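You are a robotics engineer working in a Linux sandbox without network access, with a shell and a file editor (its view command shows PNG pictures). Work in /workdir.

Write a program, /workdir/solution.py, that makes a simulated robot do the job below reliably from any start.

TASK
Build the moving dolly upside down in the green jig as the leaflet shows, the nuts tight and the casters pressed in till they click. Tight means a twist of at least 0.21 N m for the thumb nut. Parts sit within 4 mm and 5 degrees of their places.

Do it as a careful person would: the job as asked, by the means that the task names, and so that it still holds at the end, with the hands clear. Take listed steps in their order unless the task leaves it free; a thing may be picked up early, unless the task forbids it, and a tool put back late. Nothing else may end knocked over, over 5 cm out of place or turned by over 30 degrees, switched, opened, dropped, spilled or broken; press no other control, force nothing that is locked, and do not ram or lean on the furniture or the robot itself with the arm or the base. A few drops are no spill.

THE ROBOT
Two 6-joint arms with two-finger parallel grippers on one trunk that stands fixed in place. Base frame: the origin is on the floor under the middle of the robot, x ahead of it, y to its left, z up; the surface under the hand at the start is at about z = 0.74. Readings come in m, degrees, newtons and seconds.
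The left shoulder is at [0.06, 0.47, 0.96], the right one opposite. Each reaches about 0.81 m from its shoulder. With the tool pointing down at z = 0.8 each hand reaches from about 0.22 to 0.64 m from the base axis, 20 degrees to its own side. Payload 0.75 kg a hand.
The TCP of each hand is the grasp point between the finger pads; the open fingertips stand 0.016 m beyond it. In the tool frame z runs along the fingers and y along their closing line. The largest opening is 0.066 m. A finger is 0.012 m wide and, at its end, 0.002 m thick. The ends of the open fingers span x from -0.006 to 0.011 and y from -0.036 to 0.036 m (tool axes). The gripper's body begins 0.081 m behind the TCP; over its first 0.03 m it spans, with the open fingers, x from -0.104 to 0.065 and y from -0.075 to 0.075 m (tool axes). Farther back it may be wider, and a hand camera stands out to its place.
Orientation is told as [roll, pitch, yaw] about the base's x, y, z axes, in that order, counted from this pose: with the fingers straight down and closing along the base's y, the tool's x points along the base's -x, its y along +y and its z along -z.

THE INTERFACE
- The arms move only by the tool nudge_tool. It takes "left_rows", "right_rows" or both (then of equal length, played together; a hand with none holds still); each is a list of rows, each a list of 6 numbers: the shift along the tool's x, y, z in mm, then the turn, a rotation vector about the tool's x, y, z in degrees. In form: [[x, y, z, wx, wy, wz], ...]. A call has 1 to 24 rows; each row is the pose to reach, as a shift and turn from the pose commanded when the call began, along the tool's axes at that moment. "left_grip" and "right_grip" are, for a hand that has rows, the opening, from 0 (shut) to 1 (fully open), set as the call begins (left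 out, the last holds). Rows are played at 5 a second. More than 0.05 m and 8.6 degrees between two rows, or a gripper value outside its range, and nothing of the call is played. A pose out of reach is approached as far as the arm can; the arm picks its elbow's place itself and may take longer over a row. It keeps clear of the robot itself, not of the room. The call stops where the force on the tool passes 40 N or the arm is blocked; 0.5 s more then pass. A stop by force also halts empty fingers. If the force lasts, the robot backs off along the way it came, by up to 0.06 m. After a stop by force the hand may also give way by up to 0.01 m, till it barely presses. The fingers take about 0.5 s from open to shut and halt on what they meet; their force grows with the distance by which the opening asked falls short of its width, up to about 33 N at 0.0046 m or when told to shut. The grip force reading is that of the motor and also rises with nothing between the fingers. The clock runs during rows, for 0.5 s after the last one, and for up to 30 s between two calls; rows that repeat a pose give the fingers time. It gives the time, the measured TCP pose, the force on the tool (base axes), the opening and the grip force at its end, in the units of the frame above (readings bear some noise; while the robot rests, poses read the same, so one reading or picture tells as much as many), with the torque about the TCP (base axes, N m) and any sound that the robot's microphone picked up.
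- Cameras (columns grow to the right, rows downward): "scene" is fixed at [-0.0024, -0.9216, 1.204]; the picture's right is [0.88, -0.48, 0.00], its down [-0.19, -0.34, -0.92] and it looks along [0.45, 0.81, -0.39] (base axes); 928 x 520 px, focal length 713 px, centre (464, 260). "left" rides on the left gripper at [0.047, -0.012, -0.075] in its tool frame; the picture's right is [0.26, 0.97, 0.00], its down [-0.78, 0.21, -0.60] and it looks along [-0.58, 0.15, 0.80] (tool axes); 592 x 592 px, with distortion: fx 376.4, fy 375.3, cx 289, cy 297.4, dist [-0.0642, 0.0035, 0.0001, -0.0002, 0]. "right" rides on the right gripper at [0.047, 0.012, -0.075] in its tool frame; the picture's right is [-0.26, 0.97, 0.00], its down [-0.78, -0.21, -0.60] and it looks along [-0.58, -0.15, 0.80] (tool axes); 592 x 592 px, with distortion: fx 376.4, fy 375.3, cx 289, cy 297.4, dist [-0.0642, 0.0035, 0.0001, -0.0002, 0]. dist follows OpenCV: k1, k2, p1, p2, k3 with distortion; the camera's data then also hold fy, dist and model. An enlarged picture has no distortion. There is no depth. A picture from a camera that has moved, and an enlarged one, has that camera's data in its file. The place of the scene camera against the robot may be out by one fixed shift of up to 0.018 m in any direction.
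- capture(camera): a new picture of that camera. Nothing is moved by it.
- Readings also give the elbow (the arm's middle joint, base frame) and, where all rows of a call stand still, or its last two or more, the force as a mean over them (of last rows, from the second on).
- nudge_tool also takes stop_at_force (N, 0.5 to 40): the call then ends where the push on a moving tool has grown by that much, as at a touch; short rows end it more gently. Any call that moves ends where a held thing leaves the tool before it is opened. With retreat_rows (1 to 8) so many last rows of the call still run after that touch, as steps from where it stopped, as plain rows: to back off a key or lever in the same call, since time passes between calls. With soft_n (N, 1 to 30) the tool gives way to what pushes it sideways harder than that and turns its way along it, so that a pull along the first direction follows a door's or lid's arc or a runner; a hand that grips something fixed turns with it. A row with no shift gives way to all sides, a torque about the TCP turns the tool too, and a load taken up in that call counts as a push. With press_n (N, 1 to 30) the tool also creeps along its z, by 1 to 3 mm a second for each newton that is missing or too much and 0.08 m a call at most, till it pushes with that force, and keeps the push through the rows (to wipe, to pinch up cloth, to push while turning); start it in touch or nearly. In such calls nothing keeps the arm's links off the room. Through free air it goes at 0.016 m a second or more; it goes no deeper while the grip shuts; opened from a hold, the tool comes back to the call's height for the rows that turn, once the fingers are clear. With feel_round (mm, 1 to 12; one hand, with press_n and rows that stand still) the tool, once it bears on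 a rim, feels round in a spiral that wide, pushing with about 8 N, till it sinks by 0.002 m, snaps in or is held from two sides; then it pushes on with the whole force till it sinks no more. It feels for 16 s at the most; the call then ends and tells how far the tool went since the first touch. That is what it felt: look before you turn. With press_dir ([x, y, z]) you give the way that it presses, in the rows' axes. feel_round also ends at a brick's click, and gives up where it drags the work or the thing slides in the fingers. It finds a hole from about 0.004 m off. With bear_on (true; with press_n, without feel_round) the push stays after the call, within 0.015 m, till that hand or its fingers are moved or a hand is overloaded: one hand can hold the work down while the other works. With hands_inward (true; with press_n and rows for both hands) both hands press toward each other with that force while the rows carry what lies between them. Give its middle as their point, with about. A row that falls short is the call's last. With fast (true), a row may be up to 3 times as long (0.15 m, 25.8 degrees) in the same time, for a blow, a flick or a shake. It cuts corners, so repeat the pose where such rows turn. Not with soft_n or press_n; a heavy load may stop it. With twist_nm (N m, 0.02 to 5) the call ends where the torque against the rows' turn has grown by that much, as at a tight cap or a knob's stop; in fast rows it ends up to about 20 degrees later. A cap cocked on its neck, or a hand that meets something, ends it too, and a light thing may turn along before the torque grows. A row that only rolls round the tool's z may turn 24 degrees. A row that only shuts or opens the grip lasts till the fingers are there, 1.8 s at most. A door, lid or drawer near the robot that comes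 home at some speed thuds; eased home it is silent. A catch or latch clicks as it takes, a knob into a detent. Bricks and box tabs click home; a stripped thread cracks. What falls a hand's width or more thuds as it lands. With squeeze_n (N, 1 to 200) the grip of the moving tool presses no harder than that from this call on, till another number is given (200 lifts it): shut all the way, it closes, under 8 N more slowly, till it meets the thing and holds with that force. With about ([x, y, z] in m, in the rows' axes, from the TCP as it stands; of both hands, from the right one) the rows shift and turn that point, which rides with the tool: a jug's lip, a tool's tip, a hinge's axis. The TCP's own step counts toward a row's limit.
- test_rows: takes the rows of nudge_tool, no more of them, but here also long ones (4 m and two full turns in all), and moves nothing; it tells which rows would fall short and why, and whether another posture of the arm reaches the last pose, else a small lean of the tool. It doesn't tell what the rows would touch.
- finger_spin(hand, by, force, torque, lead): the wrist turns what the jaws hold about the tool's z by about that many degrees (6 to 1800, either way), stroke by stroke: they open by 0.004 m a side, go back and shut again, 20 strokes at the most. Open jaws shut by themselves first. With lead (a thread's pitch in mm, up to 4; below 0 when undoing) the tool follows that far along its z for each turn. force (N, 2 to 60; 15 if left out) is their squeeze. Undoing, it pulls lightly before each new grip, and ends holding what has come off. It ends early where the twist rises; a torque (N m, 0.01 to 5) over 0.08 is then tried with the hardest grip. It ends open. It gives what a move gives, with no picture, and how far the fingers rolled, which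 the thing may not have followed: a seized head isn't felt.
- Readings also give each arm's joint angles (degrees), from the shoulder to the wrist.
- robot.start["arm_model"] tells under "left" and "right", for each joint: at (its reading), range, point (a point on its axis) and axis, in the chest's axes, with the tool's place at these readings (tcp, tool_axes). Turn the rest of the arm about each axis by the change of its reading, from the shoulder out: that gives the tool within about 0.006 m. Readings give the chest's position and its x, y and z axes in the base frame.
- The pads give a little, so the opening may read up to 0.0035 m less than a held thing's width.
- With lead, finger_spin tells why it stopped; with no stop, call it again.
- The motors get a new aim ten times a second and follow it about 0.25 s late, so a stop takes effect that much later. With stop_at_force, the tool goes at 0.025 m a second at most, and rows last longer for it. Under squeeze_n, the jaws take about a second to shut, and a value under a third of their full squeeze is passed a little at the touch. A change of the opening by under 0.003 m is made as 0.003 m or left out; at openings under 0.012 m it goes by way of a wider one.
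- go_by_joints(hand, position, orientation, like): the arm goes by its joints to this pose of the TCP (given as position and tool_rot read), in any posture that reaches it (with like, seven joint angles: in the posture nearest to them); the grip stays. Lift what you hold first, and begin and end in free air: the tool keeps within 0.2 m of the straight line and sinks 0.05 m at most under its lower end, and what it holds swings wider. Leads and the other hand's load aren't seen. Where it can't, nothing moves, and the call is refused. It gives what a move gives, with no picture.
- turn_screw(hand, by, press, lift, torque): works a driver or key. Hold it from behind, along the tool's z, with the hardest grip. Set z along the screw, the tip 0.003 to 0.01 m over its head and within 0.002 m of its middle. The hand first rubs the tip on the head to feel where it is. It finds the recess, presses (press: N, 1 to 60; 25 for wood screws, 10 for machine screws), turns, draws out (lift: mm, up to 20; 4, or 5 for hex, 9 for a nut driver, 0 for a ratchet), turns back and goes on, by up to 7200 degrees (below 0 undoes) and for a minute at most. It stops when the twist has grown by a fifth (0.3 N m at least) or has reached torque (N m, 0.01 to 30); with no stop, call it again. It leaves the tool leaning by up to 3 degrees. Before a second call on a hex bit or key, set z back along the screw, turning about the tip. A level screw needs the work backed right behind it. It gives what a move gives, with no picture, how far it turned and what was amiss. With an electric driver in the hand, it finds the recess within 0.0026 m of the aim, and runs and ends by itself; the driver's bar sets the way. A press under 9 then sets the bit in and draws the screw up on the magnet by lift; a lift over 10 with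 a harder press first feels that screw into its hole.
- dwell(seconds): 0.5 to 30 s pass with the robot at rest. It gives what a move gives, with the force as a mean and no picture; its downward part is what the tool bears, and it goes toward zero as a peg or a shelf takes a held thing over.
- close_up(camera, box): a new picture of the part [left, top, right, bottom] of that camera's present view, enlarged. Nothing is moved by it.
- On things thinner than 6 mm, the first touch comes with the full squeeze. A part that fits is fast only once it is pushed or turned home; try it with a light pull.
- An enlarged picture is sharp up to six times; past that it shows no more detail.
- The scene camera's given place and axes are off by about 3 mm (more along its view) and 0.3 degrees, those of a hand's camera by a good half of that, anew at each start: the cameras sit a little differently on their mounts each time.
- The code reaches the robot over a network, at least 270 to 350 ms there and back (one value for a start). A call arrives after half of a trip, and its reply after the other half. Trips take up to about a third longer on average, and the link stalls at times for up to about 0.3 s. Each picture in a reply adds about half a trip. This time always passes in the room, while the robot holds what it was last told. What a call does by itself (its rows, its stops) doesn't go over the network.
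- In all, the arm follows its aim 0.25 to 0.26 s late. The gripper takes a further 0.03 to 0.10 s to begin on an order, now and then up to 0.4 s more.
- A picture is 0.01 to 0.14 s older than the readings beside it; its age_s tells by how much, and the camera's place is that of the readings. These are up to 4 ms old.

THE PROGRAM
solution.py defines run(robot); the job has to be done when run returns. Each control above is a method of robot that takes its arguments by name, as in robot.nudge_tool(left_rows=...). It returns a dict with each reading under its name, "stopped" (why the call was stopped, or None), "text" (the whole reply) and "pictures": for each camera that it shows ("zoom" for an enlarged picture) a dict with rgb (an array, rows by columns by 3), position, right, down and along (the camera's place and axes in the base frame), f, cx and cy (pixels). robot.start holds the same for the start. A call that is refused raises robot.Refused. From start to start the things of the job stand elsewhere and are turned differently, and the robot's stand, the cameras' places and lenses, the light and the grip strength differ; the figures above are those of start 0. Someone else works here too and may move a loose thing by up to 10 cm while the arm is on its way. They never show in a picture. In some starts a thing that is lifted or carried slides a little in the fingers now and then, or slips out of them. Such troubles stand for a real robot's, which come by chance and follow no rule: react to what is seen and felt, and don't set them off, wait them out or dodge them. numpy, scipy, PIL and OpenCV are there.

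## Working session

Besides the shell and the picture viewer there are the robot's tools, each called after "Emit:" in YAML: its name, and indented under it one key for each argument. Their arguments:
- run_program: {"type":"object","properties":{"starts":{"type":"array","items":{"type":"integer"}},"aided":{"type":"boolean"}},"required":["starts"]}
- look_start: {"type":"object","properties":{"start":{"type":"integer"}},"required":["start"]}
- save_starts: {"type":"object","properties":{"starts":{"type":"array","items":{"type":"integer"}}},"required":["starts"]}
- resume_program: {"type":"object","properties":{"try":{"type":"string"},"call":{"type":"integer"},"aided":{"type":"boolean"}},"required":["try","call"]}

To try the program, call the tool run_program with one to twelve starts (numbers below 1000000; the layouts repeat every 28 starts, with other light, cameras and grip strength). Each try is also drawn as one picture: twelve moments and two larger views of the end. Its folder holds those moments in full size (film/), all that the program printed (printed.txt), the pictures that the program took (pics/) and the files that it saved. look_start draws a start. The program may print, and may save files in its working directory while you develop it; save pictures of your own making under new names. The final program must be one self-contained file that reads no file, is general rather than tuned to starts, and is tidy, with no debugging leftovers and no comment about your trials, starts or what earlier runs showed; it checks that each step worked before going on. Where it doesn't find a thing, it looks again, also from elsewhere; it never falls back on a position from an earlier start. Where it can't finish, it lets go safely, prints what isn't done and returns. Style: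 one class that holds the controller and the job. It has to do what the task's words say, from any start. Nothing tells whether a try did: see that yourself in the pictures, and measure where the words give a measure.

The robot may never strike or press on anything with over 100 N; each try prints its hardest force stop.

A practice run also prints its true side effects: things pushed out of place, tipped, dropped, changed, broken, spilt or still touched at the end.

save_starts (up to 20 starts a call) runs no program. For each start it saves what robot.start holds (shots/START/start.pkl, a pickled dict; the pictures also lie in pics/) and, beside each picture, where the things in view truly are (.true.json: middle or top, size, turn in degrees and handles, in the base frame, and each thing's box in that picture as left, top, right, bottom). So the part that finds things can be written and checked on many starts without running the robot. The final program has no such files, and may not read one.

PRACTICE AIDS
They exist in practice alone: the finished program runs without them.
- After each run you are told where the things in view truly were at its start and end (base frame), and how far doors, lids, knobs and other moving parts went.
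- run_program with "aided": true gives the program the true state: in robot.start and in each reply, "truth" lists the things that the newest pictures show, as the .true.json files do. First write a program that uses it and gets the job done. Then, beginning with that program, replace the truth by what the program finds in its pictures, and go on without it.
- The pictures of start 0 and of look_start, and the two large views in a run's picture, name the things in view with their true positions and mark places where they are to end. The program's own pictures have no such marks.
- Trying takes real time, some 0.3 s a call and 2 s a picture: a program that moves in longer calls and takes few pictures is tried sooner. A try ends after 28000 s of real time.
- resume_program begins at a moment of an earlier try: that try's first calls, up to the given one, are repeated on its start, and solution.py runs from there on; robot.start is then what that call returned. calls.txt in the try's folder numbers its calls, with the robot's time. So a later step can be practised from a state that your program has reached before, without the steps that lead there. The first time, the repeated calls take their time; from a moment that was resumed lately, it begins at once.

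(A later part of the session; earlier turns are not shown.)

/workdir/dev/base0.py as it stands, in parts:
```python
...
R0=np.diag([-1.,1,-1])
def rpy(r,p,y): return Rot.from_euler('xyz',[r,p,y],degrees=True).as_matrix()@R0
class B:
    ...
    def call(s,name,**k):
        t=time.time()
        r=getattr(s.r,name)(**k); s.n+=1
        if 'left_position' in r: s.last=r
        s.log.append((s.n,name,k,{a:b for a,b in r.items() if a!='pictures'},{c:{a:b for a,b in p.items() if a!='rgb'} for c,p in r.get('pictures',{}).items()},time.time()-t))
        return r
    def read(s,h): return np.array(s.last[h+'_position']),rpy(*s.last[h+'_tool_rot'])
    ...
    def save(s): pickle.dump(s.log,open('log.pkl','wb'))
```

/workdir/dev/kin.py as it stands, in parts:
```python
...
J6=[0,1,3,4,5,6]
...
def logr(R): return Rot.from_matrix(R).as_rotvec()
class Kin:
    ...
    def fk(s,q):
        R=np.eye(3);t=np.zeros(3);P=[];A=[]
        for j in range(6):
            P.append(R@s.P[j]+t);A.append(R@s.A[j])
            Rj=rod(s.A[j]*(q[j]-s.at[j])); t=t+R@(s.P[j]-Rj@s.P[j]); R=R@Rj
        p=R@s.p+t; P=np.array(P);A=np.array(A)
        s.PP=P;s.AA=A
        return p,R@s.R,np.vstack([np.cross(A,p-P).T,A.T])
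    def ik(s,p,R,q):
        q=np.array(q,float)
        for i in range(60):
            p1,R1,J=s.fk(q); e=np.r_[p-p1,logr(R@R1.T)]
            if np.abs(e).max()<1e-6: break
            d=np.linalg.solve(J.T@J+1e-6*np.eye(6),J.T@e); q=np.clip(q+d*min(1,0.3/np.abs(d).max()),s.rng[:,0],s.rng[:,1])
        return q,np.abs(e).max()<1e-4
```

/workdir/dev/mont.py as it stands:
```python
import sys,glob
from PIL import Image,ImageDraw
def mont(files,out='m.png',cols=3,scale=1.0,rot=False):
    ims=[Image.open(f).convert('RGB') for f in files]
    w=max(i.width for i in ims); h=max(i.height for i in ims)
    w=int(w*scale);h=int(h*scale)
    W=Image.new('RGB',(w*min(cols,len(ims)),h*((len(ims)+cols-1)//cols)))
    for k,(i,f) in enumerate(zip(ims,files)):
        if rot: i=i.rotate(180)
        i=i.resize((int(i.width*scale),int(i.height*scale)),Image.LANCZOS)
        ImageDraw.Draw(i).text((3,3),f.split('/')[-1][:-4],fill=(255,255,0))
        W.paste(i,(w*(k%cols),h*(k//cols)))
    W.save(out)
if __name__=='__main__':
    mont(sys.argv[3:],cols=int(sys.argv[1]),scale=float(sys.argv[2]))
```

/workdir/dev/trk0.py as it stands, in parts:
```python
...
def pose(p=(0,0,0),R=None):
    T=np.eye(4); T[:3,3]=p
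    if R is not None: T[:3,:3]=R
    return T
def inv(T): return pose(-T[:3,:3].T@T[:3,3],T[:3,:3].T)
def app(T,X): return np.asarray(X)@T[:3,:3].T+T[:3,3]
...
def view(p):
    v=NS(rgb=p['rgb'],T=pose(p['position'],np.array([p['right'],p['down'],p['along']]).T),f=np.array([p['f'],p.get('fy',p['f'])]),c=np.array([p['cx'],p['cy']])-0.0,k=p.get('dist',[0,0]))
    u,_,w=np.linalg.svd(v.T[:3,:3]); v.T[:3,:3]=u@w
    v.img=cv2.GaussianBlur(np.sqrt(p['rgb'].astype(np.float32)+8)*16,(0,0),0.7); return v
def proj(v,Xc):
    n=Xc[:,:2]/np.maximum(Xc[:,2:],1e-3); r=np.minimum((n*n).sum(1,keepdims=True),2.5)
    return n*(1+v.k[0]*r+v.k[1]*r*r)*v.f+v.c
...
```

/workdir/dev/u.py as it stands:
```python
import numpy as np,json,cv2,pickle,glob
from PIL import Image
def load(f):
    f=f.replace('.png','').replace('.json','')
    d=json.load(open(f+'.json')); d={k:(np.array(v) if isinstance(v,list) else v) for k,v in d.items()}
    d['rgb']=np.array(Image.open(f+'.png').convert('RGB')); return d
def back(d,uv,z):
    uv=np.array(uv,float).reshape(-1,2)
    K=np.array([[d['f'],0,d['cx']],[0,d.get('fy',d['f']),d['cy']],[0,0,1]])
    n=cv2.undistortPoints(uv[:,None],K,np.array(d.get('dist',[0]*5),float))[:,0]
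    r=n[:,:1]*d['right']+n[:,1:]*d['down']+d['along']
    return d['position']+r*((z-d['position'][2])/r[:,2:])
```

View /workdir/m.png

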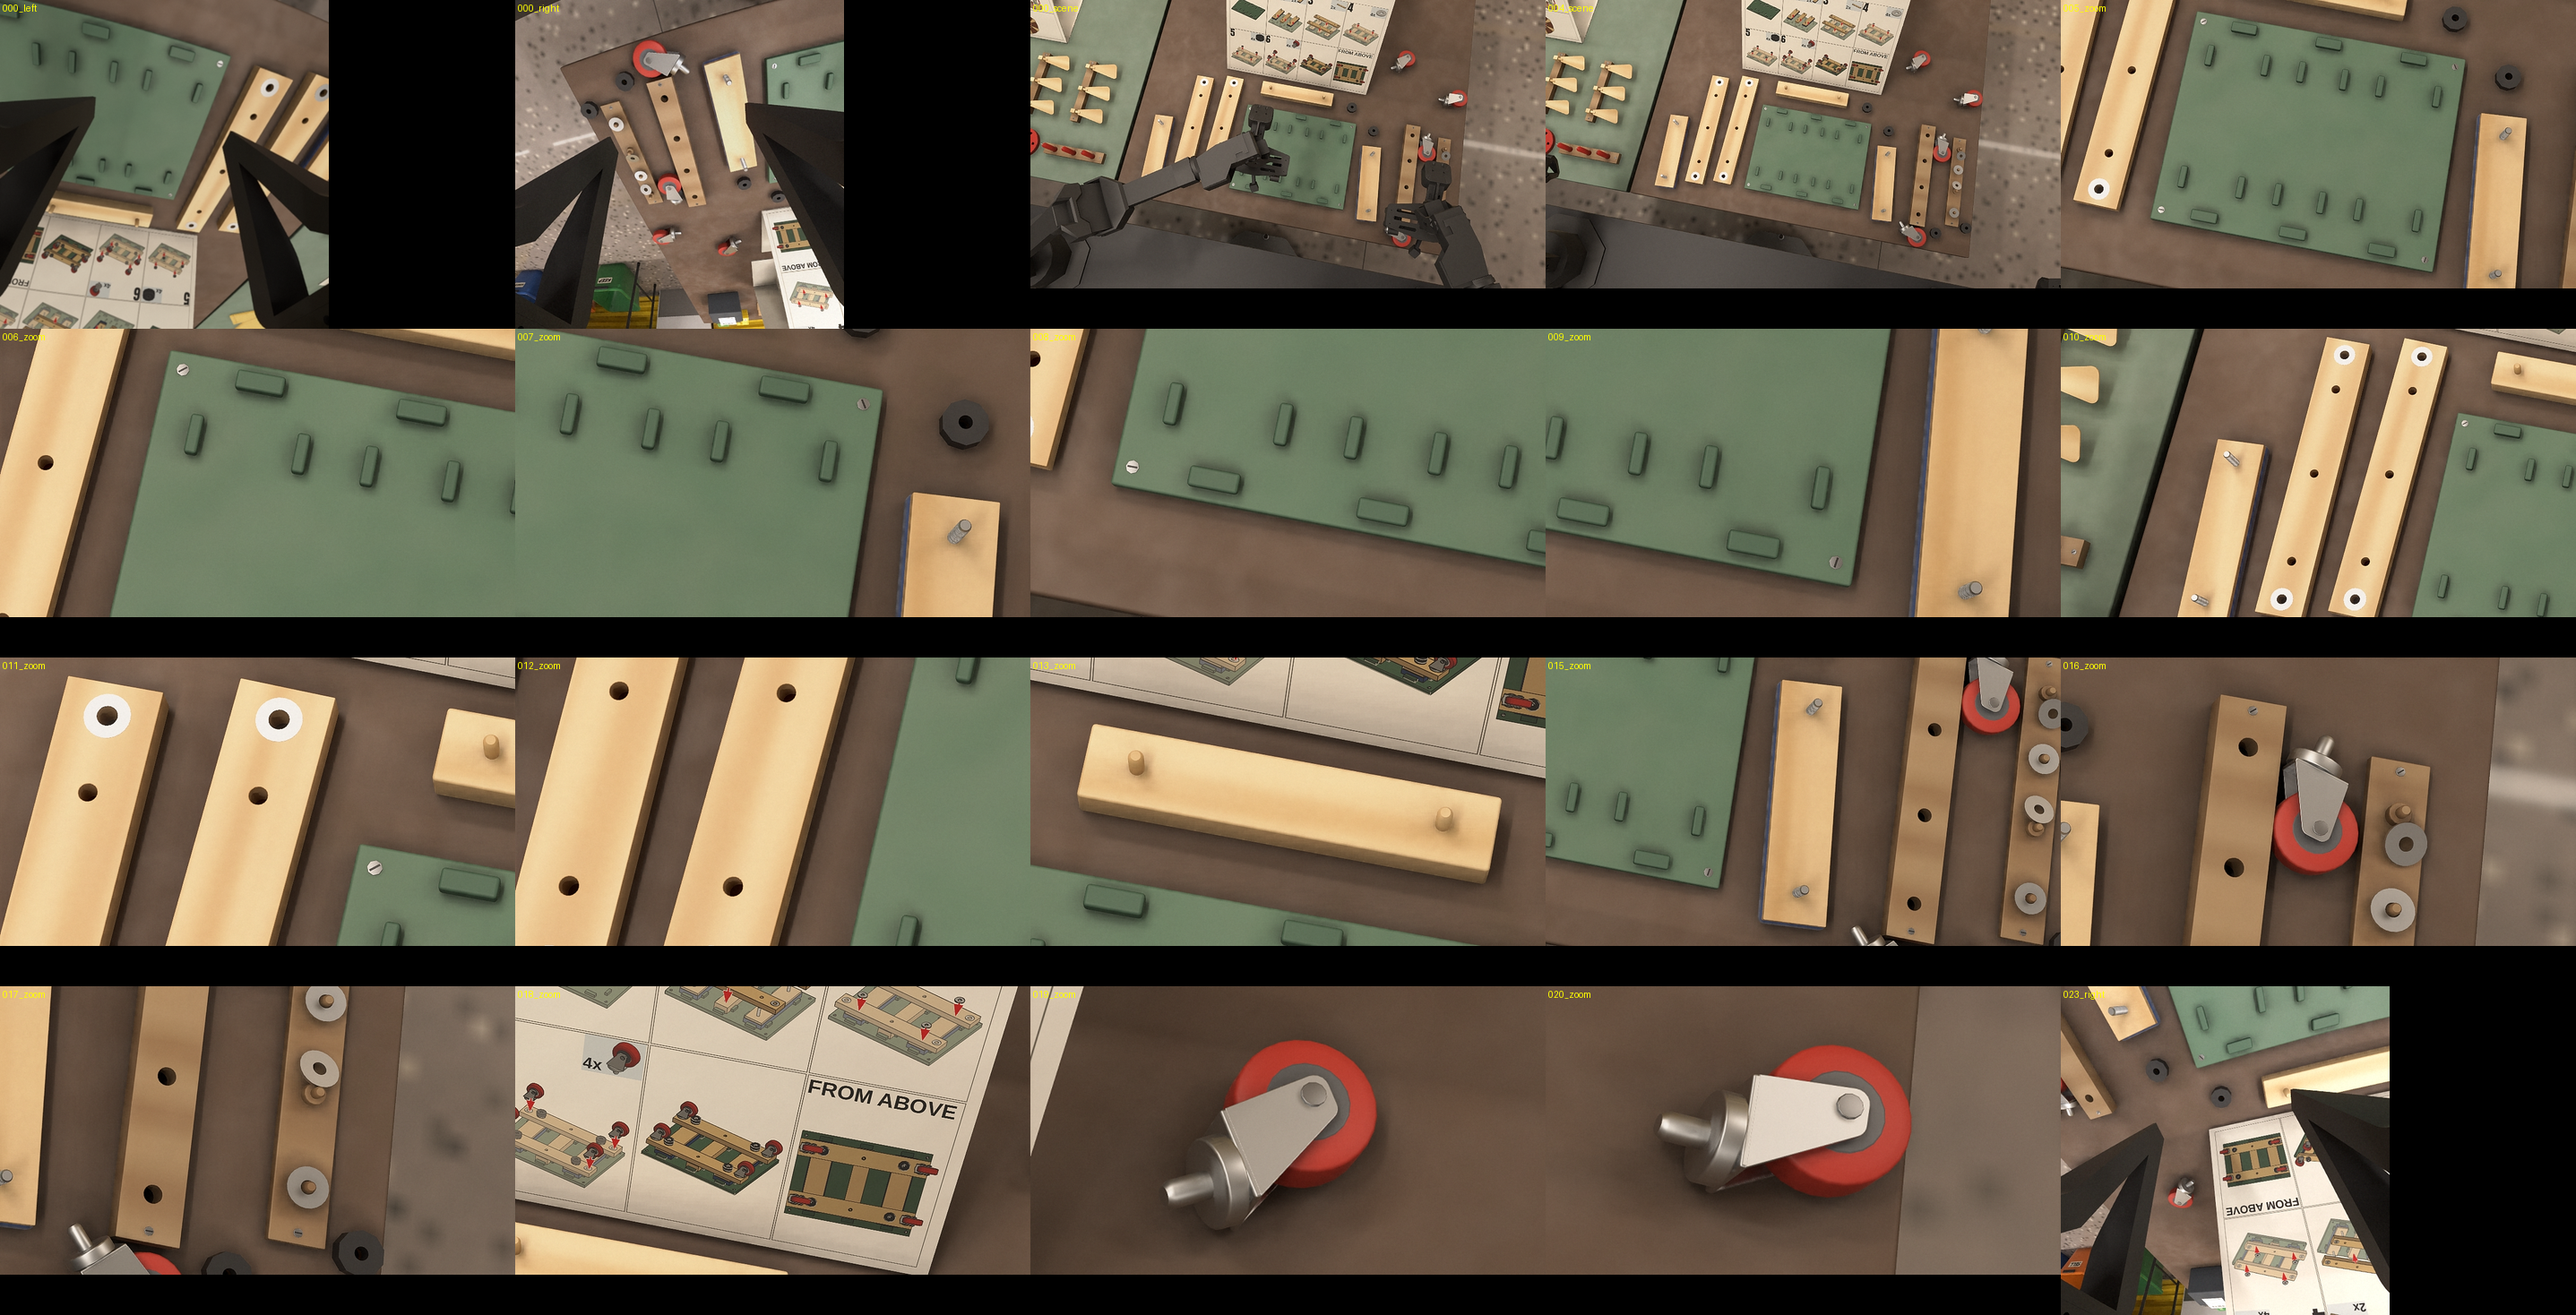

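```bash
cd /workdir && python3 dev/mont.py 3 0.62 runs/006_start6/pics/00[469]_zoom.png runs/006_start6/pics/013_right.png runs/006_start6/pics/017_right.png runs/006_start6/pics/022_right.png runs/006_start6/pics/029_right.png runs/006_start6/pics/031_right.png runs/006_start6/pics/034_right.png; python3 - <<'E'
import pickle
s=pickle.load(open('shots/0/start.pkl','rb'))
print(s.keys()); print(s['arm_model']['right'])
E
cat shots/0/pics/000_right.true.json | head -c 1500
```

```text
dict_keys(['stopped', 'text', 't', 'left_position', 'left_tool_rot', 'left_ft_force', 'left_ft_torque', 'left_width', 'left_gripper_force', 'left_joint angles', 'left_elbow', 'right_position', 'right_tool_rot', 'right_ft_force', 'right_ft_torque', 'right_width', 'right_gripper_force', 'right_joint angles', 'right_elbow', 'chest position', 'chest axes', 'pictures', 'arm_model'])
{'at': [27.14, 4.28, 0.0, 92.16, 0.01, 84.72, 26.9], 'range': [[-175.0, 175.0], [-104.0, 70.0], [0.0, 0.0], [2.0, 178.0], [-175.0, 175.0], [-105.0, 126.0], [-175.0, 175.0]], 'point': [[0.06, -0.47, -0.048], [0.06, -0.47, 0.0], [0.06, -0.47, 0.0], [0.1328, -0.4327, 0.2947], [0.3096, -0.3421, 0.2723], [0.3981, -0.2967, 0.2611], [0.3962, -0.2977, 0.1564]], 'axis': [[0.0, 0.0, 1.0], [-0.4561, 0.8899, 0.0], [0.0, 0.0, 0.0], [-0.4561, 0.8899, 0.0], [0.8843, 0.4532, -0.1121], [-0.4561, 0.8899, 0.0002], [-0.018, -0.009, -0.9998]], 'slides': [False, False, False, False, False, False, False], 'tcp': [0.3946, -0.2985, 0.0614], 'tool_axes': [[-0.9998, -0.0032, 0.0172], [-0.0034, 1.0, -0.009], [-0.0172, -0.009, -0.9998]]}
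{"time_s": 0.0, "things": [{"name": "middle slat", "centre": [0.624, -0.06, 0.759], "size": [0.04, 0.21, 0.038], "yaw": 1.0, "tilt": 0, "foot_top_z": [0.74, 0.778]}, {"name": "carpeted rail", "centre": [0.405, -0.306, 0.767], "size": [0.056, 0.21, 0.055], "yaw": -90.0, "tilt": 0, "foot_top_z": [0.74, 0.795], "box": [234, -22, 355, 241]}, {"name": "long board", "centre": [0.455, 0.131, 0.749], "size": [0.32, 0.05, 0.018], "yaw": -2.0, "tilt": 0, "foot_top_z": [0.74, 0.758]}, {"name": "carpeted rail", "centre": [0.486, 0.363, 0.767], "size": [0.056, 0.21, 0.055], "yaw": 132.0, "tilt": 0, "foot_top_z": [0.74, 0.795]}, {"name": "long board", "centre": [0.465, 0.214, 0.749], "size": [0.32, 0.05, 0.018], "yaw": 1.0, "tilt": 0, "foot_top_z": [0.74, 0.758]}, {"name": "washer", "centre": [0.377, -0.494, 0.753], "size": [0.026, 0.026, 0.002], "yaw": -87.0, "tilt": 20, "foot_top_z": [0.746, 0.76], "box": [84, 136, 114, 163]}, {"name": "washer", "centre": [0.42, -0.493, 0.757], "size": [0.026, 0.026, 0.002], "yaw": -90.0, "tilt": 0, "foot_top_z": [0.756, 0.758], "box": [106, 181, 134, 208]}, {"name": "washer", "centre": [0.48, -0.493, 0.757], "size": [0.026, 0.026, 0.002], "yaw": -90.0, "tilt": 0, "foot_top_z": [0.756, 0.758], "box": [134, 236, 158, 255]}, {"name": "washer", "centre": [0.54, -0.493, 0.757], "size": [0.026, 0.026, 0.002], "yaw": -90.0, "tilt": 0, "foot_top_z": [0.756, 0.758], "box": [176, 288, 182, 304]}, {"name": "thumb nut", "centre": [0.28, -0.166, 0.747], "size": [0.0
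```

View /workdir/m.png

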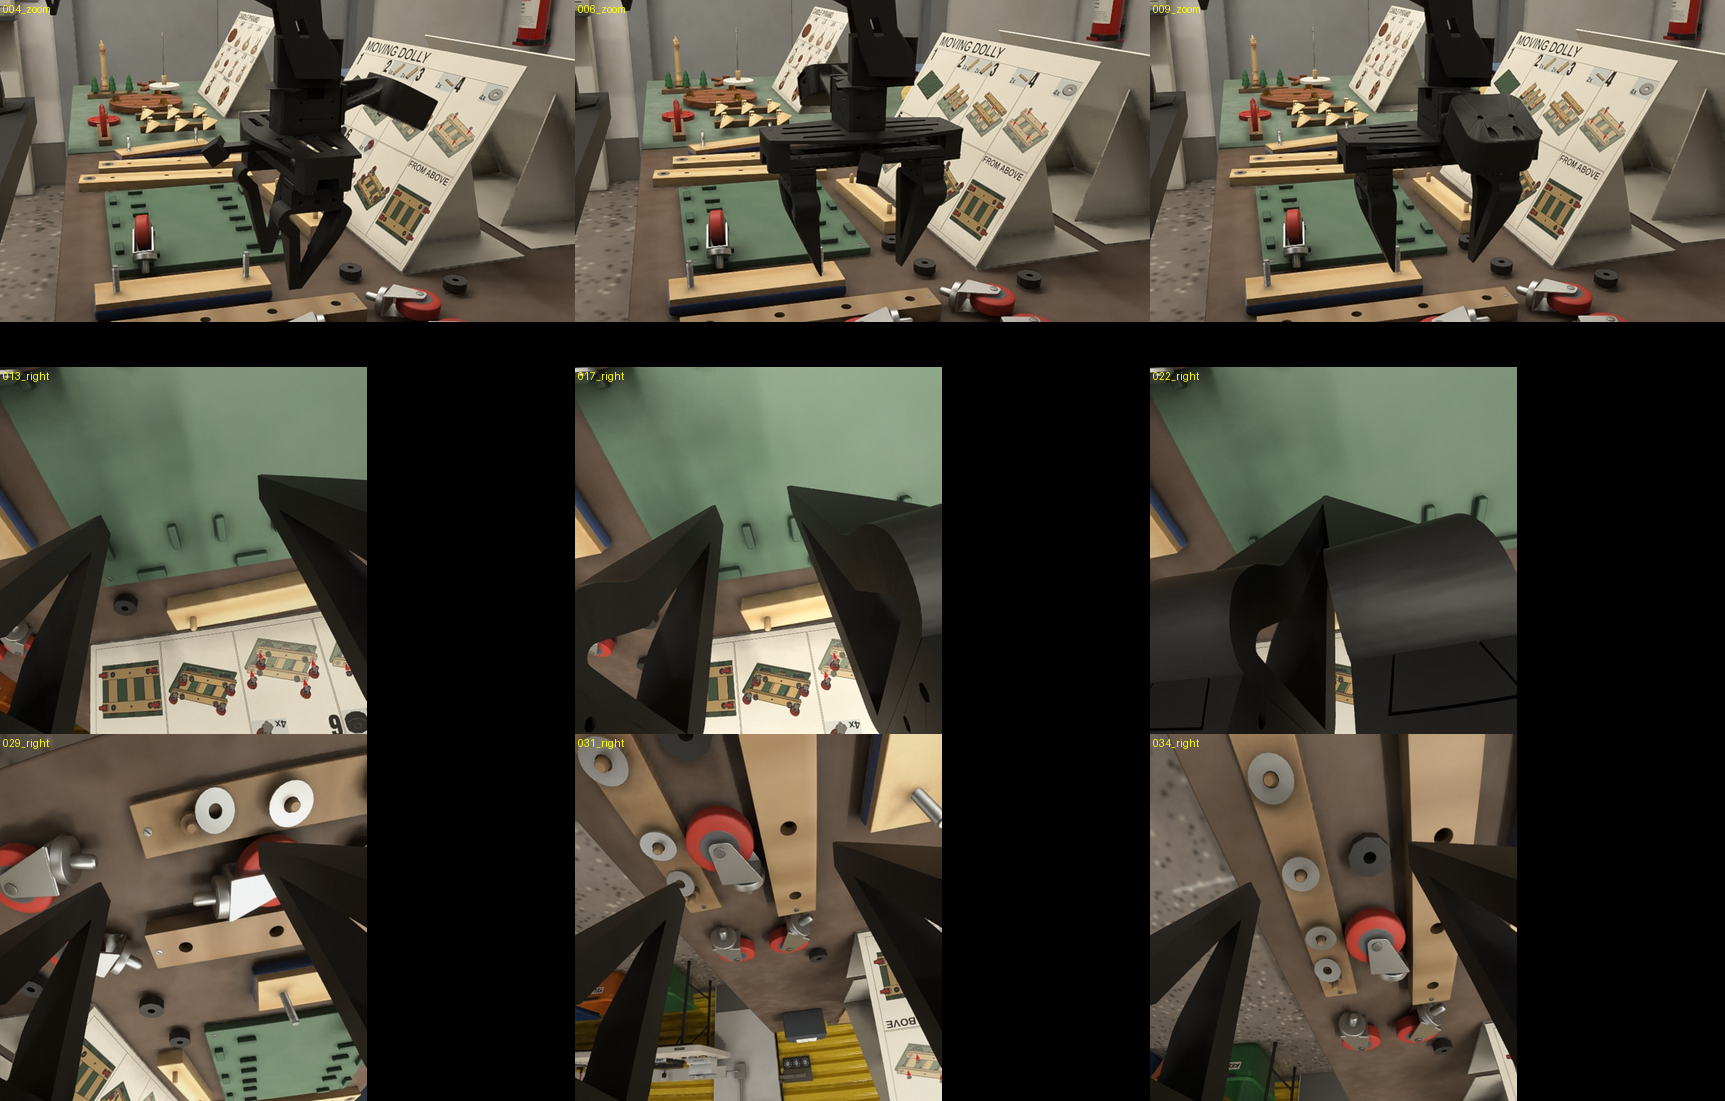

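```bash
cd /workdir && cat > dev/fing.py <<'E'
import sys; sys.path.insert(0,'dev')
from trk0 import *; from u import *; from base0 import *
L=pickle.load(open('runs/006_start6/log.pkl','rb'))
last=None
for n,name,k,r,p,_ in L:
    if 'right_position' in r: last=r
    if p and n<23:
        c=list(p)[0]; print(n,name,c,last['right_width'],last['right_position'],last['right_tool_rot'],np.round(p[c]['position'],4),p[c]['f'],p[c]['cx'],p[c]['cy'])
        if c=='right':
            T=pose(last['right_position'],rpy(*last['right_tool_rot'])); v=view({**p[c],'rgb':np.zeros((9,9,3),np.uint8)})
            print(np.round(inv(T)@v.T,4)[:3].tolist())
ims=[load(f'runs/006_start6/pics/{n:03d}_right')['rgb'] for n in (13,15,17,20)]
out=[]
for im in ims:
    g=(255*(im/255.)**.5).astype(np.uint8).copy()
    for x in range(0,592,50):
        cv2.line(g,(x,0),(x,8),(255,255,0)); cv2.line(g,(0,x),(8,x),(255,255,0))
        for y in range(0,592,50): cv2.circle(g,(x,y),1,(255,0,0),-1)
    out.append(g[150:])
Image.fromarray(np.vstack([np.hstack(out[:2]),np.hstack(out[2:])])).save('m.png')
E
python3 dev/fing.py
```

```text
3 close_up zoom 0.066 [0.4504, -0.5488, 0.9049] [0.3, -0.5, -0.2] [ 0.3077 -0.9776  1.1195] 1001.4 387.5 305.9
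5 close_up zoom 0.066 [0.4511, -0.5489, 0.9017] [-0.4, -0.4, 89.6] [ 0.3077 -0.9776  1.1195] 1001.4 386.0 298.2
7 close_up zoom 0.066 [0.4497, -0.5483, 0.9007] [0.0, 0.5, -89.8] [ 0.3077 -0.9776  1.1195] 1001.4 389.1 296.7
10 capture right 0.066 [0.4506, -0.1216, 0.8599] [-0.4, -0.3, -0.4] [ 0.4021 -0.1094  0.9354] 376.4 289.0 297.4
[[-0.2566, -0.7751, -0.5774, 0.0482], [0.9665, -0.2054, -0.1539, 0.0113], [0.0007, -0.5976, 0.8018, -0.0758]]
12 capture right 0.05 [0.4505, -0.1213, 0.8596] [-0.5, -0.1, -0.3] [ 0.4026 -0.1089  0.9352] 376.4 289.0 297.4
[[-0.2553, -0.7758, -0.577, 0.0478], [0.9669, -0.2048, -0.1525, 0.0115], [0.0001, -0.5969, 0.8024, -0.0758]]
14 capture right 0.03 [0.4513, -0.1213, 0.8597] [-0.6, -0.2, -0.1] [ 0.4029 -0.109   0.935 ] 376.4 289.0 297.4
[[-0.2571, -0.7751, -0.5771, 0.0482], [0.9664, -0.2062, -0.1535, 0.0114], [-0.0, -0.5972, 0.8021, -0.0756]]
16 capture right 0.013 [0.4507, -0.1213, 0.8601] [-0.7, 0.0, -0.2] [ 0.4027 -0.1089  0.9359] 376.4 289.0 297.4
[[-0.2556, -0.7758, -0.5768, 0.048], [0.9668, -0.205, -0.1526, 0.0113], [0.0001, -0.5967, 0.8025, -0.0759]]
18 capture right 0.0 [0.4512, -0.1215, 0.8598] [-0.8, -0.1, -0.1] [ 0.403  -0.109   0.9355] 376.4 289.0 297.4
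[[-0.2565, -0.7757, -0.5767, 0.0481], [0.9665, -0.2056, -0.1534, 0.0114], [0.0004, -0.5967, 0.8024, -0.076]]
21 capture right 0.066 [0.548, -0.4669, 0.8308] [0.2, 0.3, -0.5] [ 0.5008 -0.4555  0.907 ] 376.4 289.0 297.4
[[-0.2533, -0.7763, -0.5773, 0.0477], [0.9674, -0.2026, -0.1521, 0.0113], [0.0011, -0.597, 0.8023, -0.0759]]
```

View /workdir/m.png

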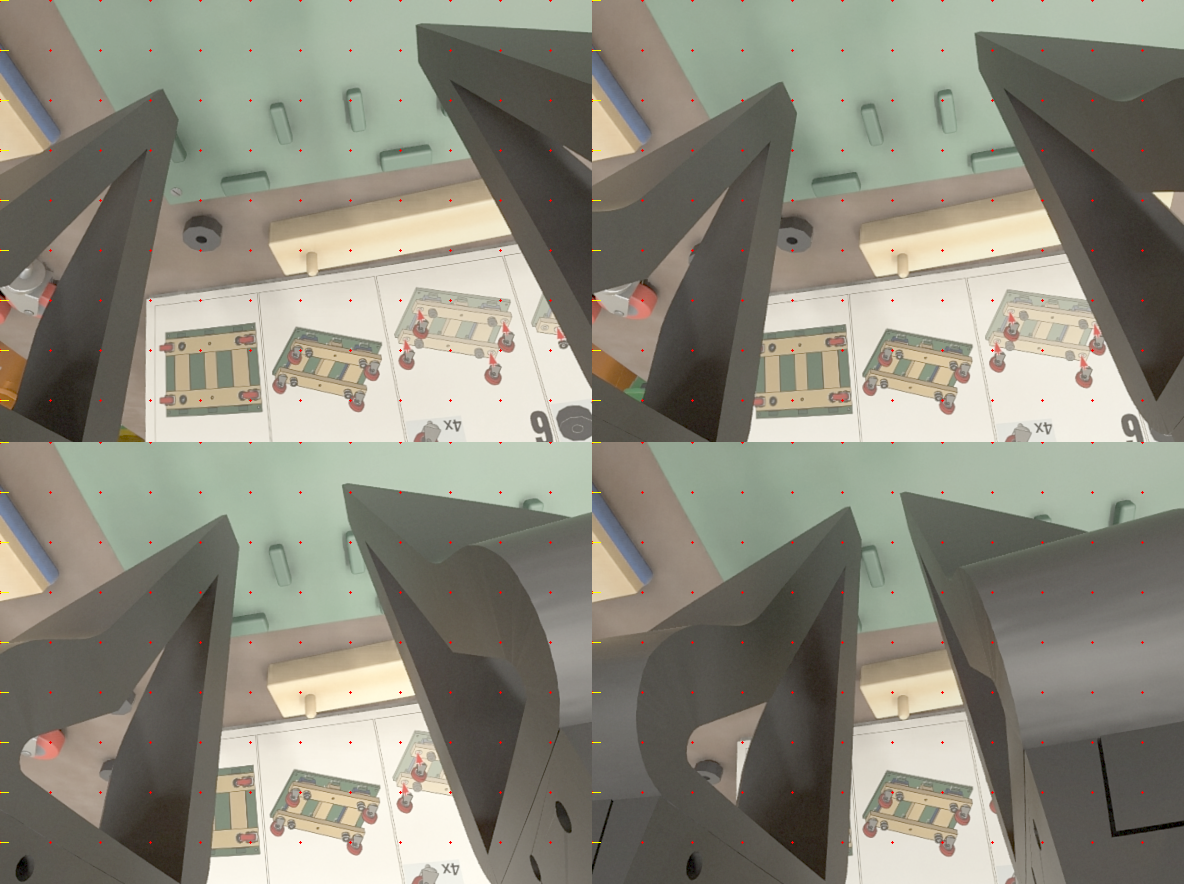

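```bash
cd /workdir && cat > dev/fing2.py <<'E'
import sys; sys.path.insert(0,'dev')
from trk0 import *; from u import *; from base0 import *
from scipy.optimize import least_squares
np.set_printoptions(precision=1,suppress=True)
M=np.array([[-0.2565, -0.7755, -0.577, 0.048], [0.9665, -0.2056, -0.1534, 0.0114], [0.0004, -0.597, 0.8022, -0.0758],[0,0,0,1]])
u_,_,w_=np.linalg.svd(M[:3,:3]); M[:3,:3]=u_@w_
v=view(load('runs/006_start6/pics/013_right'))
W=[66,49.5,29.7,13.2]
def tri(obs):
    def f(X): return np.concatenate([proj(v,app(inv(M),[[X[0]/1e3,s*(W[i]/2+X[1])/1e3,X[2]/1e3]]))[0]-uv for s,i,uv in obs])
    r=least_squares(f,[0,0,0]); return r.x,np.abs(r.fun).max()
print('L+x',tri([(-1,0,(163,239)),(-1,1,(191,232)),(-1,2,(227,223)),(-1,3,(258,215))]))
print('R+x',tri([(1,0,(416,174)),(1,1,(383,183)),(1,2,(343,193)),(1,3,(309,200))]))
print('L-x',tri([(-1,0,(178,269)),(-1,1,(205,262)),(-1,2,(239,254)),(-1,3,(269,247))]))
print('R-x',tri([(1,0,(419,212)),(1,1,(386,219)),(1,2,(347,229))]))
print('hole tip L',tri([(-1,0,(148,299)),(-1,1,(179,291)),(-1,2,(218,282)),(-1,3,(254,273))]))
print('hole tip R',tri([(1,0,(451,229)),(1,1,(412,238)),(1,2,(365,248))]))
print('hole base L',tri([(-1,1,(124,594)),(-1,2,(182,592)),(-1,3,(233,587))]))
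print('hole base R',tri([(1,1,(565,552)),(1,2,(488,562)),(1,3,(422,570))]))
print('valley R',tri([(1,1,(530,251)),(1,2,(434,271)),(1,3,(351,290))]))
print('knuckle top R',tri([(1,2,(475,253)),(1,3,(372,275))]))
print('knuckle low R',tri([(1,2,(560,436)),(1,3,(433,457))]))
def onplane(uv,s,i,dy=0):
    K=np.array([[v.f[0],0,v.c[0]],[0,v.f[1],v.c[1]],[0,0,1]]); n=cv2.undistortPoints(np.array([[uv]],float),K,np.array(v.k))[0,0]
    r=M[:3,:3]@np.r_[n,1]; t=(s*(W[i]/2+dy)/1e3-M[1,3])/r[1]; return (M[:3,3]+t*r)*1e3
for uv in [(178,269),(150,425),(122,590)]: print('L -x edge',onplane(uv,-1,0))
for uv in [(100,282),(50,314),(0,348)]: print('L +x edge',onplane(uv,-1,0))
for uv in [(0,360),(30,355),(62,333)]: print('L knuckle',onplane(uv,-1,1))
for uv in [(130,328),(95,333),(65,355),(46,420),(60,480),(85,515),(150,560)]: print('L knuckle',onplane(uv,-1,3))
E
python3 dev/fing2.py
python3 - <<'E'
import sys; sys.path.insert(0,'/workdir/dev')
from u import *
ims=[load(f'/workdir/runs/006_start6/pics/{n:03d}_zoom')['rgb'] for n in (4,6,9)]
out=[cv2.resize((255*(im[:480,250:730]/255.)**.5).astype(np.uint8),None,fx=1.25,fy=1.25,interpolation=cv2.INTER_CUBIC) for im in ims]
Image.fromarray(np.hstack(out)).save('/workdir/m.png')
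E
```

```text
L+x (array([11.6, -0.2, 12.5]), np.float64(0.39719666368378626))
R+x (array([11.7,  0.4, 13.4]), np.float64(0.6747192433942928))
L-x (array([ 2.2, -0.2, 12.3]), np.float64(0.3602256950769913))
R-x (array([ 3. , -0.2, 10.9]), np.float64(0.5240465794416309))
hole tip L (array([ 5.6,  1.5, -5.3]), np.float64(1.0096510744912166))
hole tip R (array([ 5.8,  2.2, -5.2]), np.float64(0.33697698040305113))
hole base L (array([-13.2,   6.7, -59. ]), np.float64(1.2457196104726336))
hole base R (array([-11.8,   7.1, -59.3]), np.float64(1.1224958599244133))
valley R (array([ 24.4,   5.3, -43.8]), np.float64(2.0767148656875634))
knuckle top R (array([ 30. ,   7. , -50.2]), np.float64(0.008851995018574144))
knuckle low R (array([ 23. ,   8.1, -62.4]), np.float64(0.13418010528266677))
L -x edge [  1.8 -33.   12.9]
L -x edge [ -8.6 -33.  -30.8]
L -x edge [-14.7 -33.  -58.1]
L +x edge [ 19.2 -33.  -18.3]
L +x edge [ 23.1 -33.  -32.4]
L +x edge [ 25.7 -33.  -42.4]
L knuckle [ 29.  -24.8 -49.6]
L knuckle [ 26.6 -24.8 -46.5]
L knuckle [ 24.8 -24.8 -40.9]
L knuckle [ 31.6  -6.6 -52.6]
L knuckle [ 34.3  -6.6 -56.1]
L knuckle [ 35.4  -6.6 -59.4]
L knuckle [ 34.2  -6.6 -63.4]
L knuckle [ 31.3  -6.6 -65.5]
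L knuckle [ 28.3  -6.6 -66.2]
L knuckle [ 20.2  -6.6 -66. ]
```

View /workdir/m.png

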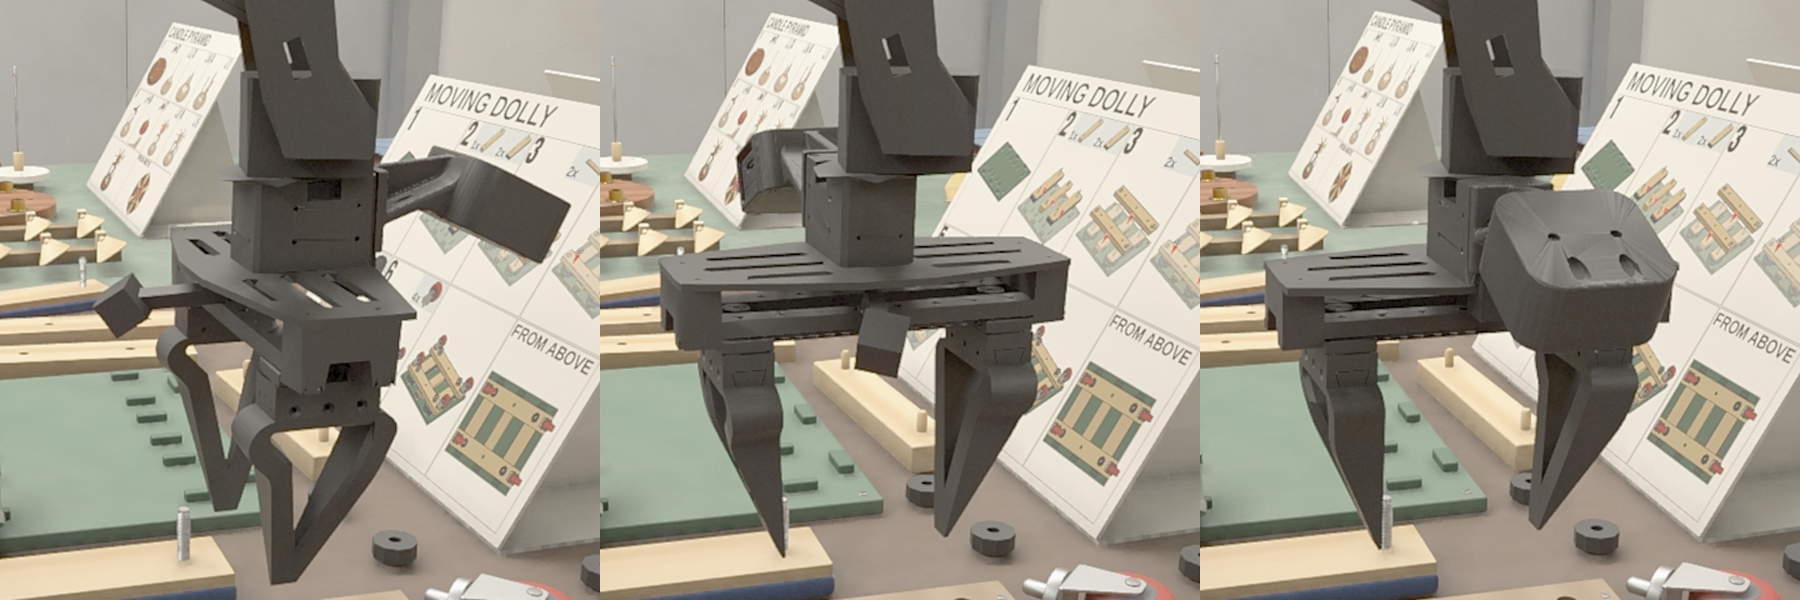

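```bash
cd /workdir && python3 dev/an5.py 2>&1 | tail -7; ls runs/007_start3 runs/008_start1; cat dev/an2.py | head -40; cat runs/007_start3/*.py 2>/dev/null | head -70; python3 - <<'E'
import json,glob
for n in range(14):
    seen={}
    for f in glob.glob(f'/workdir/shots/{n}/pics/*.true.json'):
        d=json.load(open(f))
        for k in d:
            if k not in('things','time_s'): print(k,d[k])
        for t in d['things']: seen.setdefault(t['name'],t)
    print(n,[(k,v['centre'],v.get('size'),v.get('yaw')) for k,v in seen.items() if k not in('middle slat','carpeted rail','long board','washer','thumb nut','caster')])
E
```

```text
off+grav+base
  1 r b [ 0.59 -0.69  0.26 -3.42 -0.54  1.89] c [ 0.01 -0.06 -0.16 -0.13] mount [ 0.03  1.09 -2.6  -0.07 -0.27  0.  ] shift [-4.37  1.47 -5.89 -0.19  0.25] res [0.24 0.31 0.23 0.16 0.34 0.15]
  1 l b [-0.16  0.   -0.62 -0.06 -1.21 -4.25] c [ 0.02 -0.02  0.    0.06] mount [-1.67  1.16  0.29 -0.3  -0.12  0.  ] shift [-10.15  -3.47  -3.51   0.17   0.03] res [0.32 0.25 0.26 0.14 0.21 0.21]
  2 r b [-1.23 -0.59  0.29  2.69  0.76 -0.58] c [ 0.01 -0.1  -0.1  -0.19] mount [ 2.18  0.77 -2.27  0.15  0.07 -0.  ] shift [-0.66 -3.    0.02  0.33  0.4 ] res [0.37 0.37 0.19 0.19 0.26 0.25]
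  2 l b [-1.    0.31 -1.1   2.66 -2.94  3.55] c [-0.01  0.21  0.39 -0.24] mount [-0.59 -0.29  3.6   0.13  0.11 -0.  ] shift [-14.38  -0.4    2.27  -0.28  -0.01] res [0.38 0.33 0.43 0.31 0.23 0.21]
  3 r b [-0.73 -0.47 -0.26  0.82  2.74  0.51] c [ 0.    0.03 -0.2  -0.05] mount [-2.3   0.05  1.    0.05 -0.11  0.  ] shift [ 5.09  0.35 -2.64 -0.2   0.54] res [0.2  0.57 0.34 0.4  0.23 0.2 ]
  3 l b [ 0.8   0.11 -0.56 -3.22  0.42 -2.02] c [0.02 0.15 0.42 0.15] mount [-0.59  1.04 -0.35 -0.08  0.18  0.  ] shift [ 0.07 -5.58  2.   -0.42 -0.18] res [0.32 0.43 0.22 0.21 0.17 0.18]
runs/007_start3:
calls.txt
film
film.png
out.txt
pics
printed.txt
solution.py

runs/008_start1:
calls.txt
film
film.png
log.pkl
out.txt
pics
printed.txt
solution.py
import sys; sys.path.insert(0,'dev')
from base0 import *; from kin import *
from scipy.optimize import least_squares
np.set_printoptions(precision=2,suppress=True,linewidth=170)
for run in ['005_start1','005_start2']:
    log=pickle.load(open(f'runs/{run}/log.pkl','rb')); start=log[0][3]
    for h in ['right','left']:
        K=Kin(start,h); S=[]; prev=start
        def st(r):
            q=np.radians(r[h+'_joint angles'])[J6]; pr,Rr=np.array(r[h+'_position']),rpy(*r[h+'_tool_rot'])
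            qr,_=K.ik(pr,Rr,q); _,_,J=K.fk(qr); tau=J.T@np.r_[r[h+'_ft_force'],r[h+'_ft_torque']]
            return pr,Rr,J,tau,qr
        for l in log[1:]:
            if l[1]!='nudge_tool': continue
            if h+'_rows' in l[2]: S.append((st(prev),np.array(l[2][h+'_rows'][-1]),st(l[3])))
            prev=l[3]
        for hyp in ['cmd','meas','meas2']:
            def res(c):
                o=[]
                for a,row,b in S:
                    ea=a[2]@(np.radians(c)*a[3]); eb=b[2]@(np.radians(c)*b[3])
                    pa=a[0]+ea[:3];Ra=rod(ea[3:])@a[1]; pb=b[0]+eb[:3];Rb=rod(eb[3:])@b[1]
                    Ax=Ra if hyp=='cmd' else a[1]
                    pn=pa+Ax@row[:3]/1000; Rn=rod(Ax@np.radians(row[3:]))@Ra if hyp!='meas2' else Ra@rod(np.radians(row[3:]))
                    o.append(np.r_[(pn-pb)*1000,np.degrees(logr(Rn@Rb.T))*5])
                return np.array(o)
            f=least_squares(lambda c:res(c).ravel(),np.ones(6)*.2,loss='soft_l1')
            print(run,h,hyp,f.x,'med abs',np.median(np.abs(res(f.x)),0),np.abs(res(f.x)).max(0))
        T=np.array([b[3] for a,r,b in S]); dq=np.array([b[4]-a[4] for a,r,b in S])
        for j in range(6):
            print('  ',j,'tau pos',np.percentile(T[dq[:,j]>0.03,j],[10,50,90]),'neg',np.percentile(T[dq[:,j]<-0.03,j],[10,50,90]))
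import sys; sys.path.insert(0,'/workdir/dev')
from base0 import *
from kin import *
np.set_printoptions(precision=2,suppress=True,linewidth=190,sign=' ',floatmode='fixed')
def run(robot):
    b=B(robot); b.log.append((0,'start',{}, {a:v for a,v in robot.start.items() if a!='pictures'},{},0))
    h='right'; K=Kin(robot.start,h); f=open('out.txt','w'); rec=[]
    b.goto('left',[0.25,0.45,1.05],rpy(0,0,0))
    def q_read():
        qj=np.radians(b.last[h+'_joint angles'])[J6]; p,R,J=K.fk(qj); pr,Rr=b.read(h)
        W=np.diag([1e4]*3+[2000]*3); e=np.r_[pr-p,logr(Rr@R.T)]
        return qj+np.linalg.solve(J.T@W@W@J+np.eye(6)*2000**2,J.T@W@W@e)
    def send(Q):
        p0,R0_=b.cmd[h]; rows=[]
        for q in Q:
            p,R,_=K.fk(q); rows.append([float(x) for x in np.r_[R0_.T@(p-p0)*1000,np.degrees(logr(R0_.T@R))]])
        b.call('nudge_tool',right_rows=rows); b.cmd[h]=(p,R); rec.append((np.array(Q),q_read(),b.last['t']))
    x=robot.start['pictures']['scene']['position']; mode=0 if x[0]<-0.1 else 1 if x[1]<-1.3 else 2 if x[0]<0.1 else 3
    print(mode,file=f)
    d=np.radians([.32,.78,.55,.22,.15,.25])
    for P,o in [([0.37,-0.18,0.86],(0,0,0)),([0.52,-0.18,0.86],(0,0,40)),([0.37,0.02,0.86],(0,0,50)),([0.52,0.02,0.86],(22,-20,45)),([0.42,-0.45,0.86],(0,0,0)),([0.52,-0.08,0.86],(15,0,90))]:
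        P=np.array(P); R=rpy(*o); b.goto(h,P+[0,0,.04],R); b.goto(h,P,R); qd=K.ik(P,R,q_read())[0]; qc=qd.copy(); last=np.sign(qd-K.ik(P+[0,0,.04],R,qd)[0])
        print('target',P,np.degrees(qd),file=f)
        for dz in [0,-.003,-.003,-.003,-.01]:
            P=P+[0,0,dz]; qd0=qd; qd=K.ik(P,R,qd)[0]; line=''
            for it in range(5 if dz==0 else 3):
                q=q_read(); e=qd-q
                if mode in(0,1):
                    if it>0 or dz!=0:
                        ew=np.where(np.abs(e[3:])>np.radians(.4),e[3:],(qd-qd0)[3:] if it==0 else 0); p,_,J=K.fk(q+np.r_[0,0,0,ew]); e=np.r_[np.linalg.solve(J[:3,:3],P-p),ew]
                    s=np.where(np.abs(e)>np.radians(.03),np.sign(e),0); flip=(s!=0)&(s!=last)
                    qc=qc+e*(s!=0)+flip*s*2*d*(1 if mode==0 else .75); last=np.where(s!=0,s,last)
                    send([qc]*2)
                elif mode==2:
                    if it>0: qc=qc+e
                    else: qc=qc+qd-qd0
                    send([qc+d*a for a in (1.5,1.5,-1.4,-1.4,1.25,1.25,-1.1,-1.1,.9,.9,-.7,-.7,0)])
                else:
                    qc=qc+e; send([qc]*2)
                line+=' '+str((b.read(h)[0]-P)*1000)
            p1=b.read(h)[0]; b.call('dwell',seconds=1.5)
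            print(line,'drift',(b.read(h)[0]-p1)*1000,file=f); rec.append((np.array([qc]),q_read(),b.last['t']))
    b.save(); pickle.dump(rec,open('out.pkl','wb')); f.close()
0 []
1 []
2 []
3 []
4 []
5 []
6 []
7 []
8 []
9 []
10 []
11 []
12 []
13 []
```

```bash
cd /workdir
cat > solution.py <<'E'
import sys; sys.path.insert(0,'/workdir/dev')
from base0 import *
from kin import *
np.set_printoptions(precision=2,suppress=True,linewidth=190,sign=' ',floatmode='fixed')
def run(robot):
    b=B(robot); b.log.append((0,'start',{}, {a:v for a,v in robot.start.items() if a!='pictures'},{},0))
    rng=np.random.default_rng(1); rec=[]
    f=open('out.txt','w')
    for h,sg in (('left',1),('right',-1)):
        K=Kin(robot.start,h)
        def q_read():
            qj=np.radians(b.last[h+'_joint angles'])[J6]; p,R,J=K.fk(qj); pr,Rr=b.read(h)
            W=np.diag([1e4]*3+[2000]*3); e=np.r_[pr-p,logr(Rr@R.T)]
            return qj+np.linalg.solve(J.T@W@W@J+np.eye(6)*2000**2,J.T@W@W@e)
        def sync(q):
            p,R,_=K.fk(q); o=Rot.from_matrix(R@R0).as_euler('xyz',degrees=True); d=np.degrees(q)
            t=b.last['t']
            r=b.call('go_by_joints',hand=h,position=[float(x) for x in p],orientation=[float(x) for x in o],like=[float(x) for x in np.r_[d[:2],0,d[2:]]]); b.cmd[h]=(p,R)
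            print('sync',r['t']-t,np.degrees(q_read()-q),r['text'][:150].replace('\n',' '),file=f); rec.append((h,'sync',q,q_read(),r[h+'_ft_force'],r[h+'_ft_torque']))
        def send(Q):
            p0,R0_=b.cmd[h]; rows=[]
            for q in Q:
                p,R,_=K.fk(q); rows.append([float(x) for x in np.r_[R0_.T@(p-p0)*1000,np.degrees(logr(R0_.T@R))]])
            r=b.call('nudge_tool',**{h+'_rows':rows}); b.cmd[h]=(p,R); rec.append((h,'rows',Q[-1],q_read(),r[h+'_ft_force'],r[h+'_ft_torque']))
            print('rows',len(Q),np.degrees(Q[-1]),np.degrees(q_read()-Q[-1]),r['stopped'],'reach' in r['text'],file=f)
        qc=q_read(); sync(qc)
        for i in range(36):
            while True:
                P=np.array([rng.uniform(.3,.58),sg*rng.uniform(.05,.45),rng.uniform(.92,1.0)]); R=rpy(rng.normal()*14,rng.normal()*14,rng.uniform(-60,60)-sg*20)
                q,ok=K.ik(P,R,qc)
                if ok and q[2]>.35 and q[4]>.3 and q[4]<2.1 and abs(q[3])<1.5 and np.abs(q-qc).max()<1.2: break
            n=int(np.abs(q-qc).max()/.06)+2
            send([qc+(q-qc)*(k+1)/n for k in range(n)]+[q]); qc=q
            if i%3==0:
                q=qc+np.radians(rng.normal(size=6)*.8); send([q,q]); qc=q
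            if i%9==8: sync(qc)
        if h=='left':
            q,ok=K.ik(np.array([.3,.45,1.02]),rpy(0,0,0),qc); sync(q)
    b.save(); pickle.dump(rec,open('out.pkl','wb')); f.close()
E
```

```text
(no output)
```

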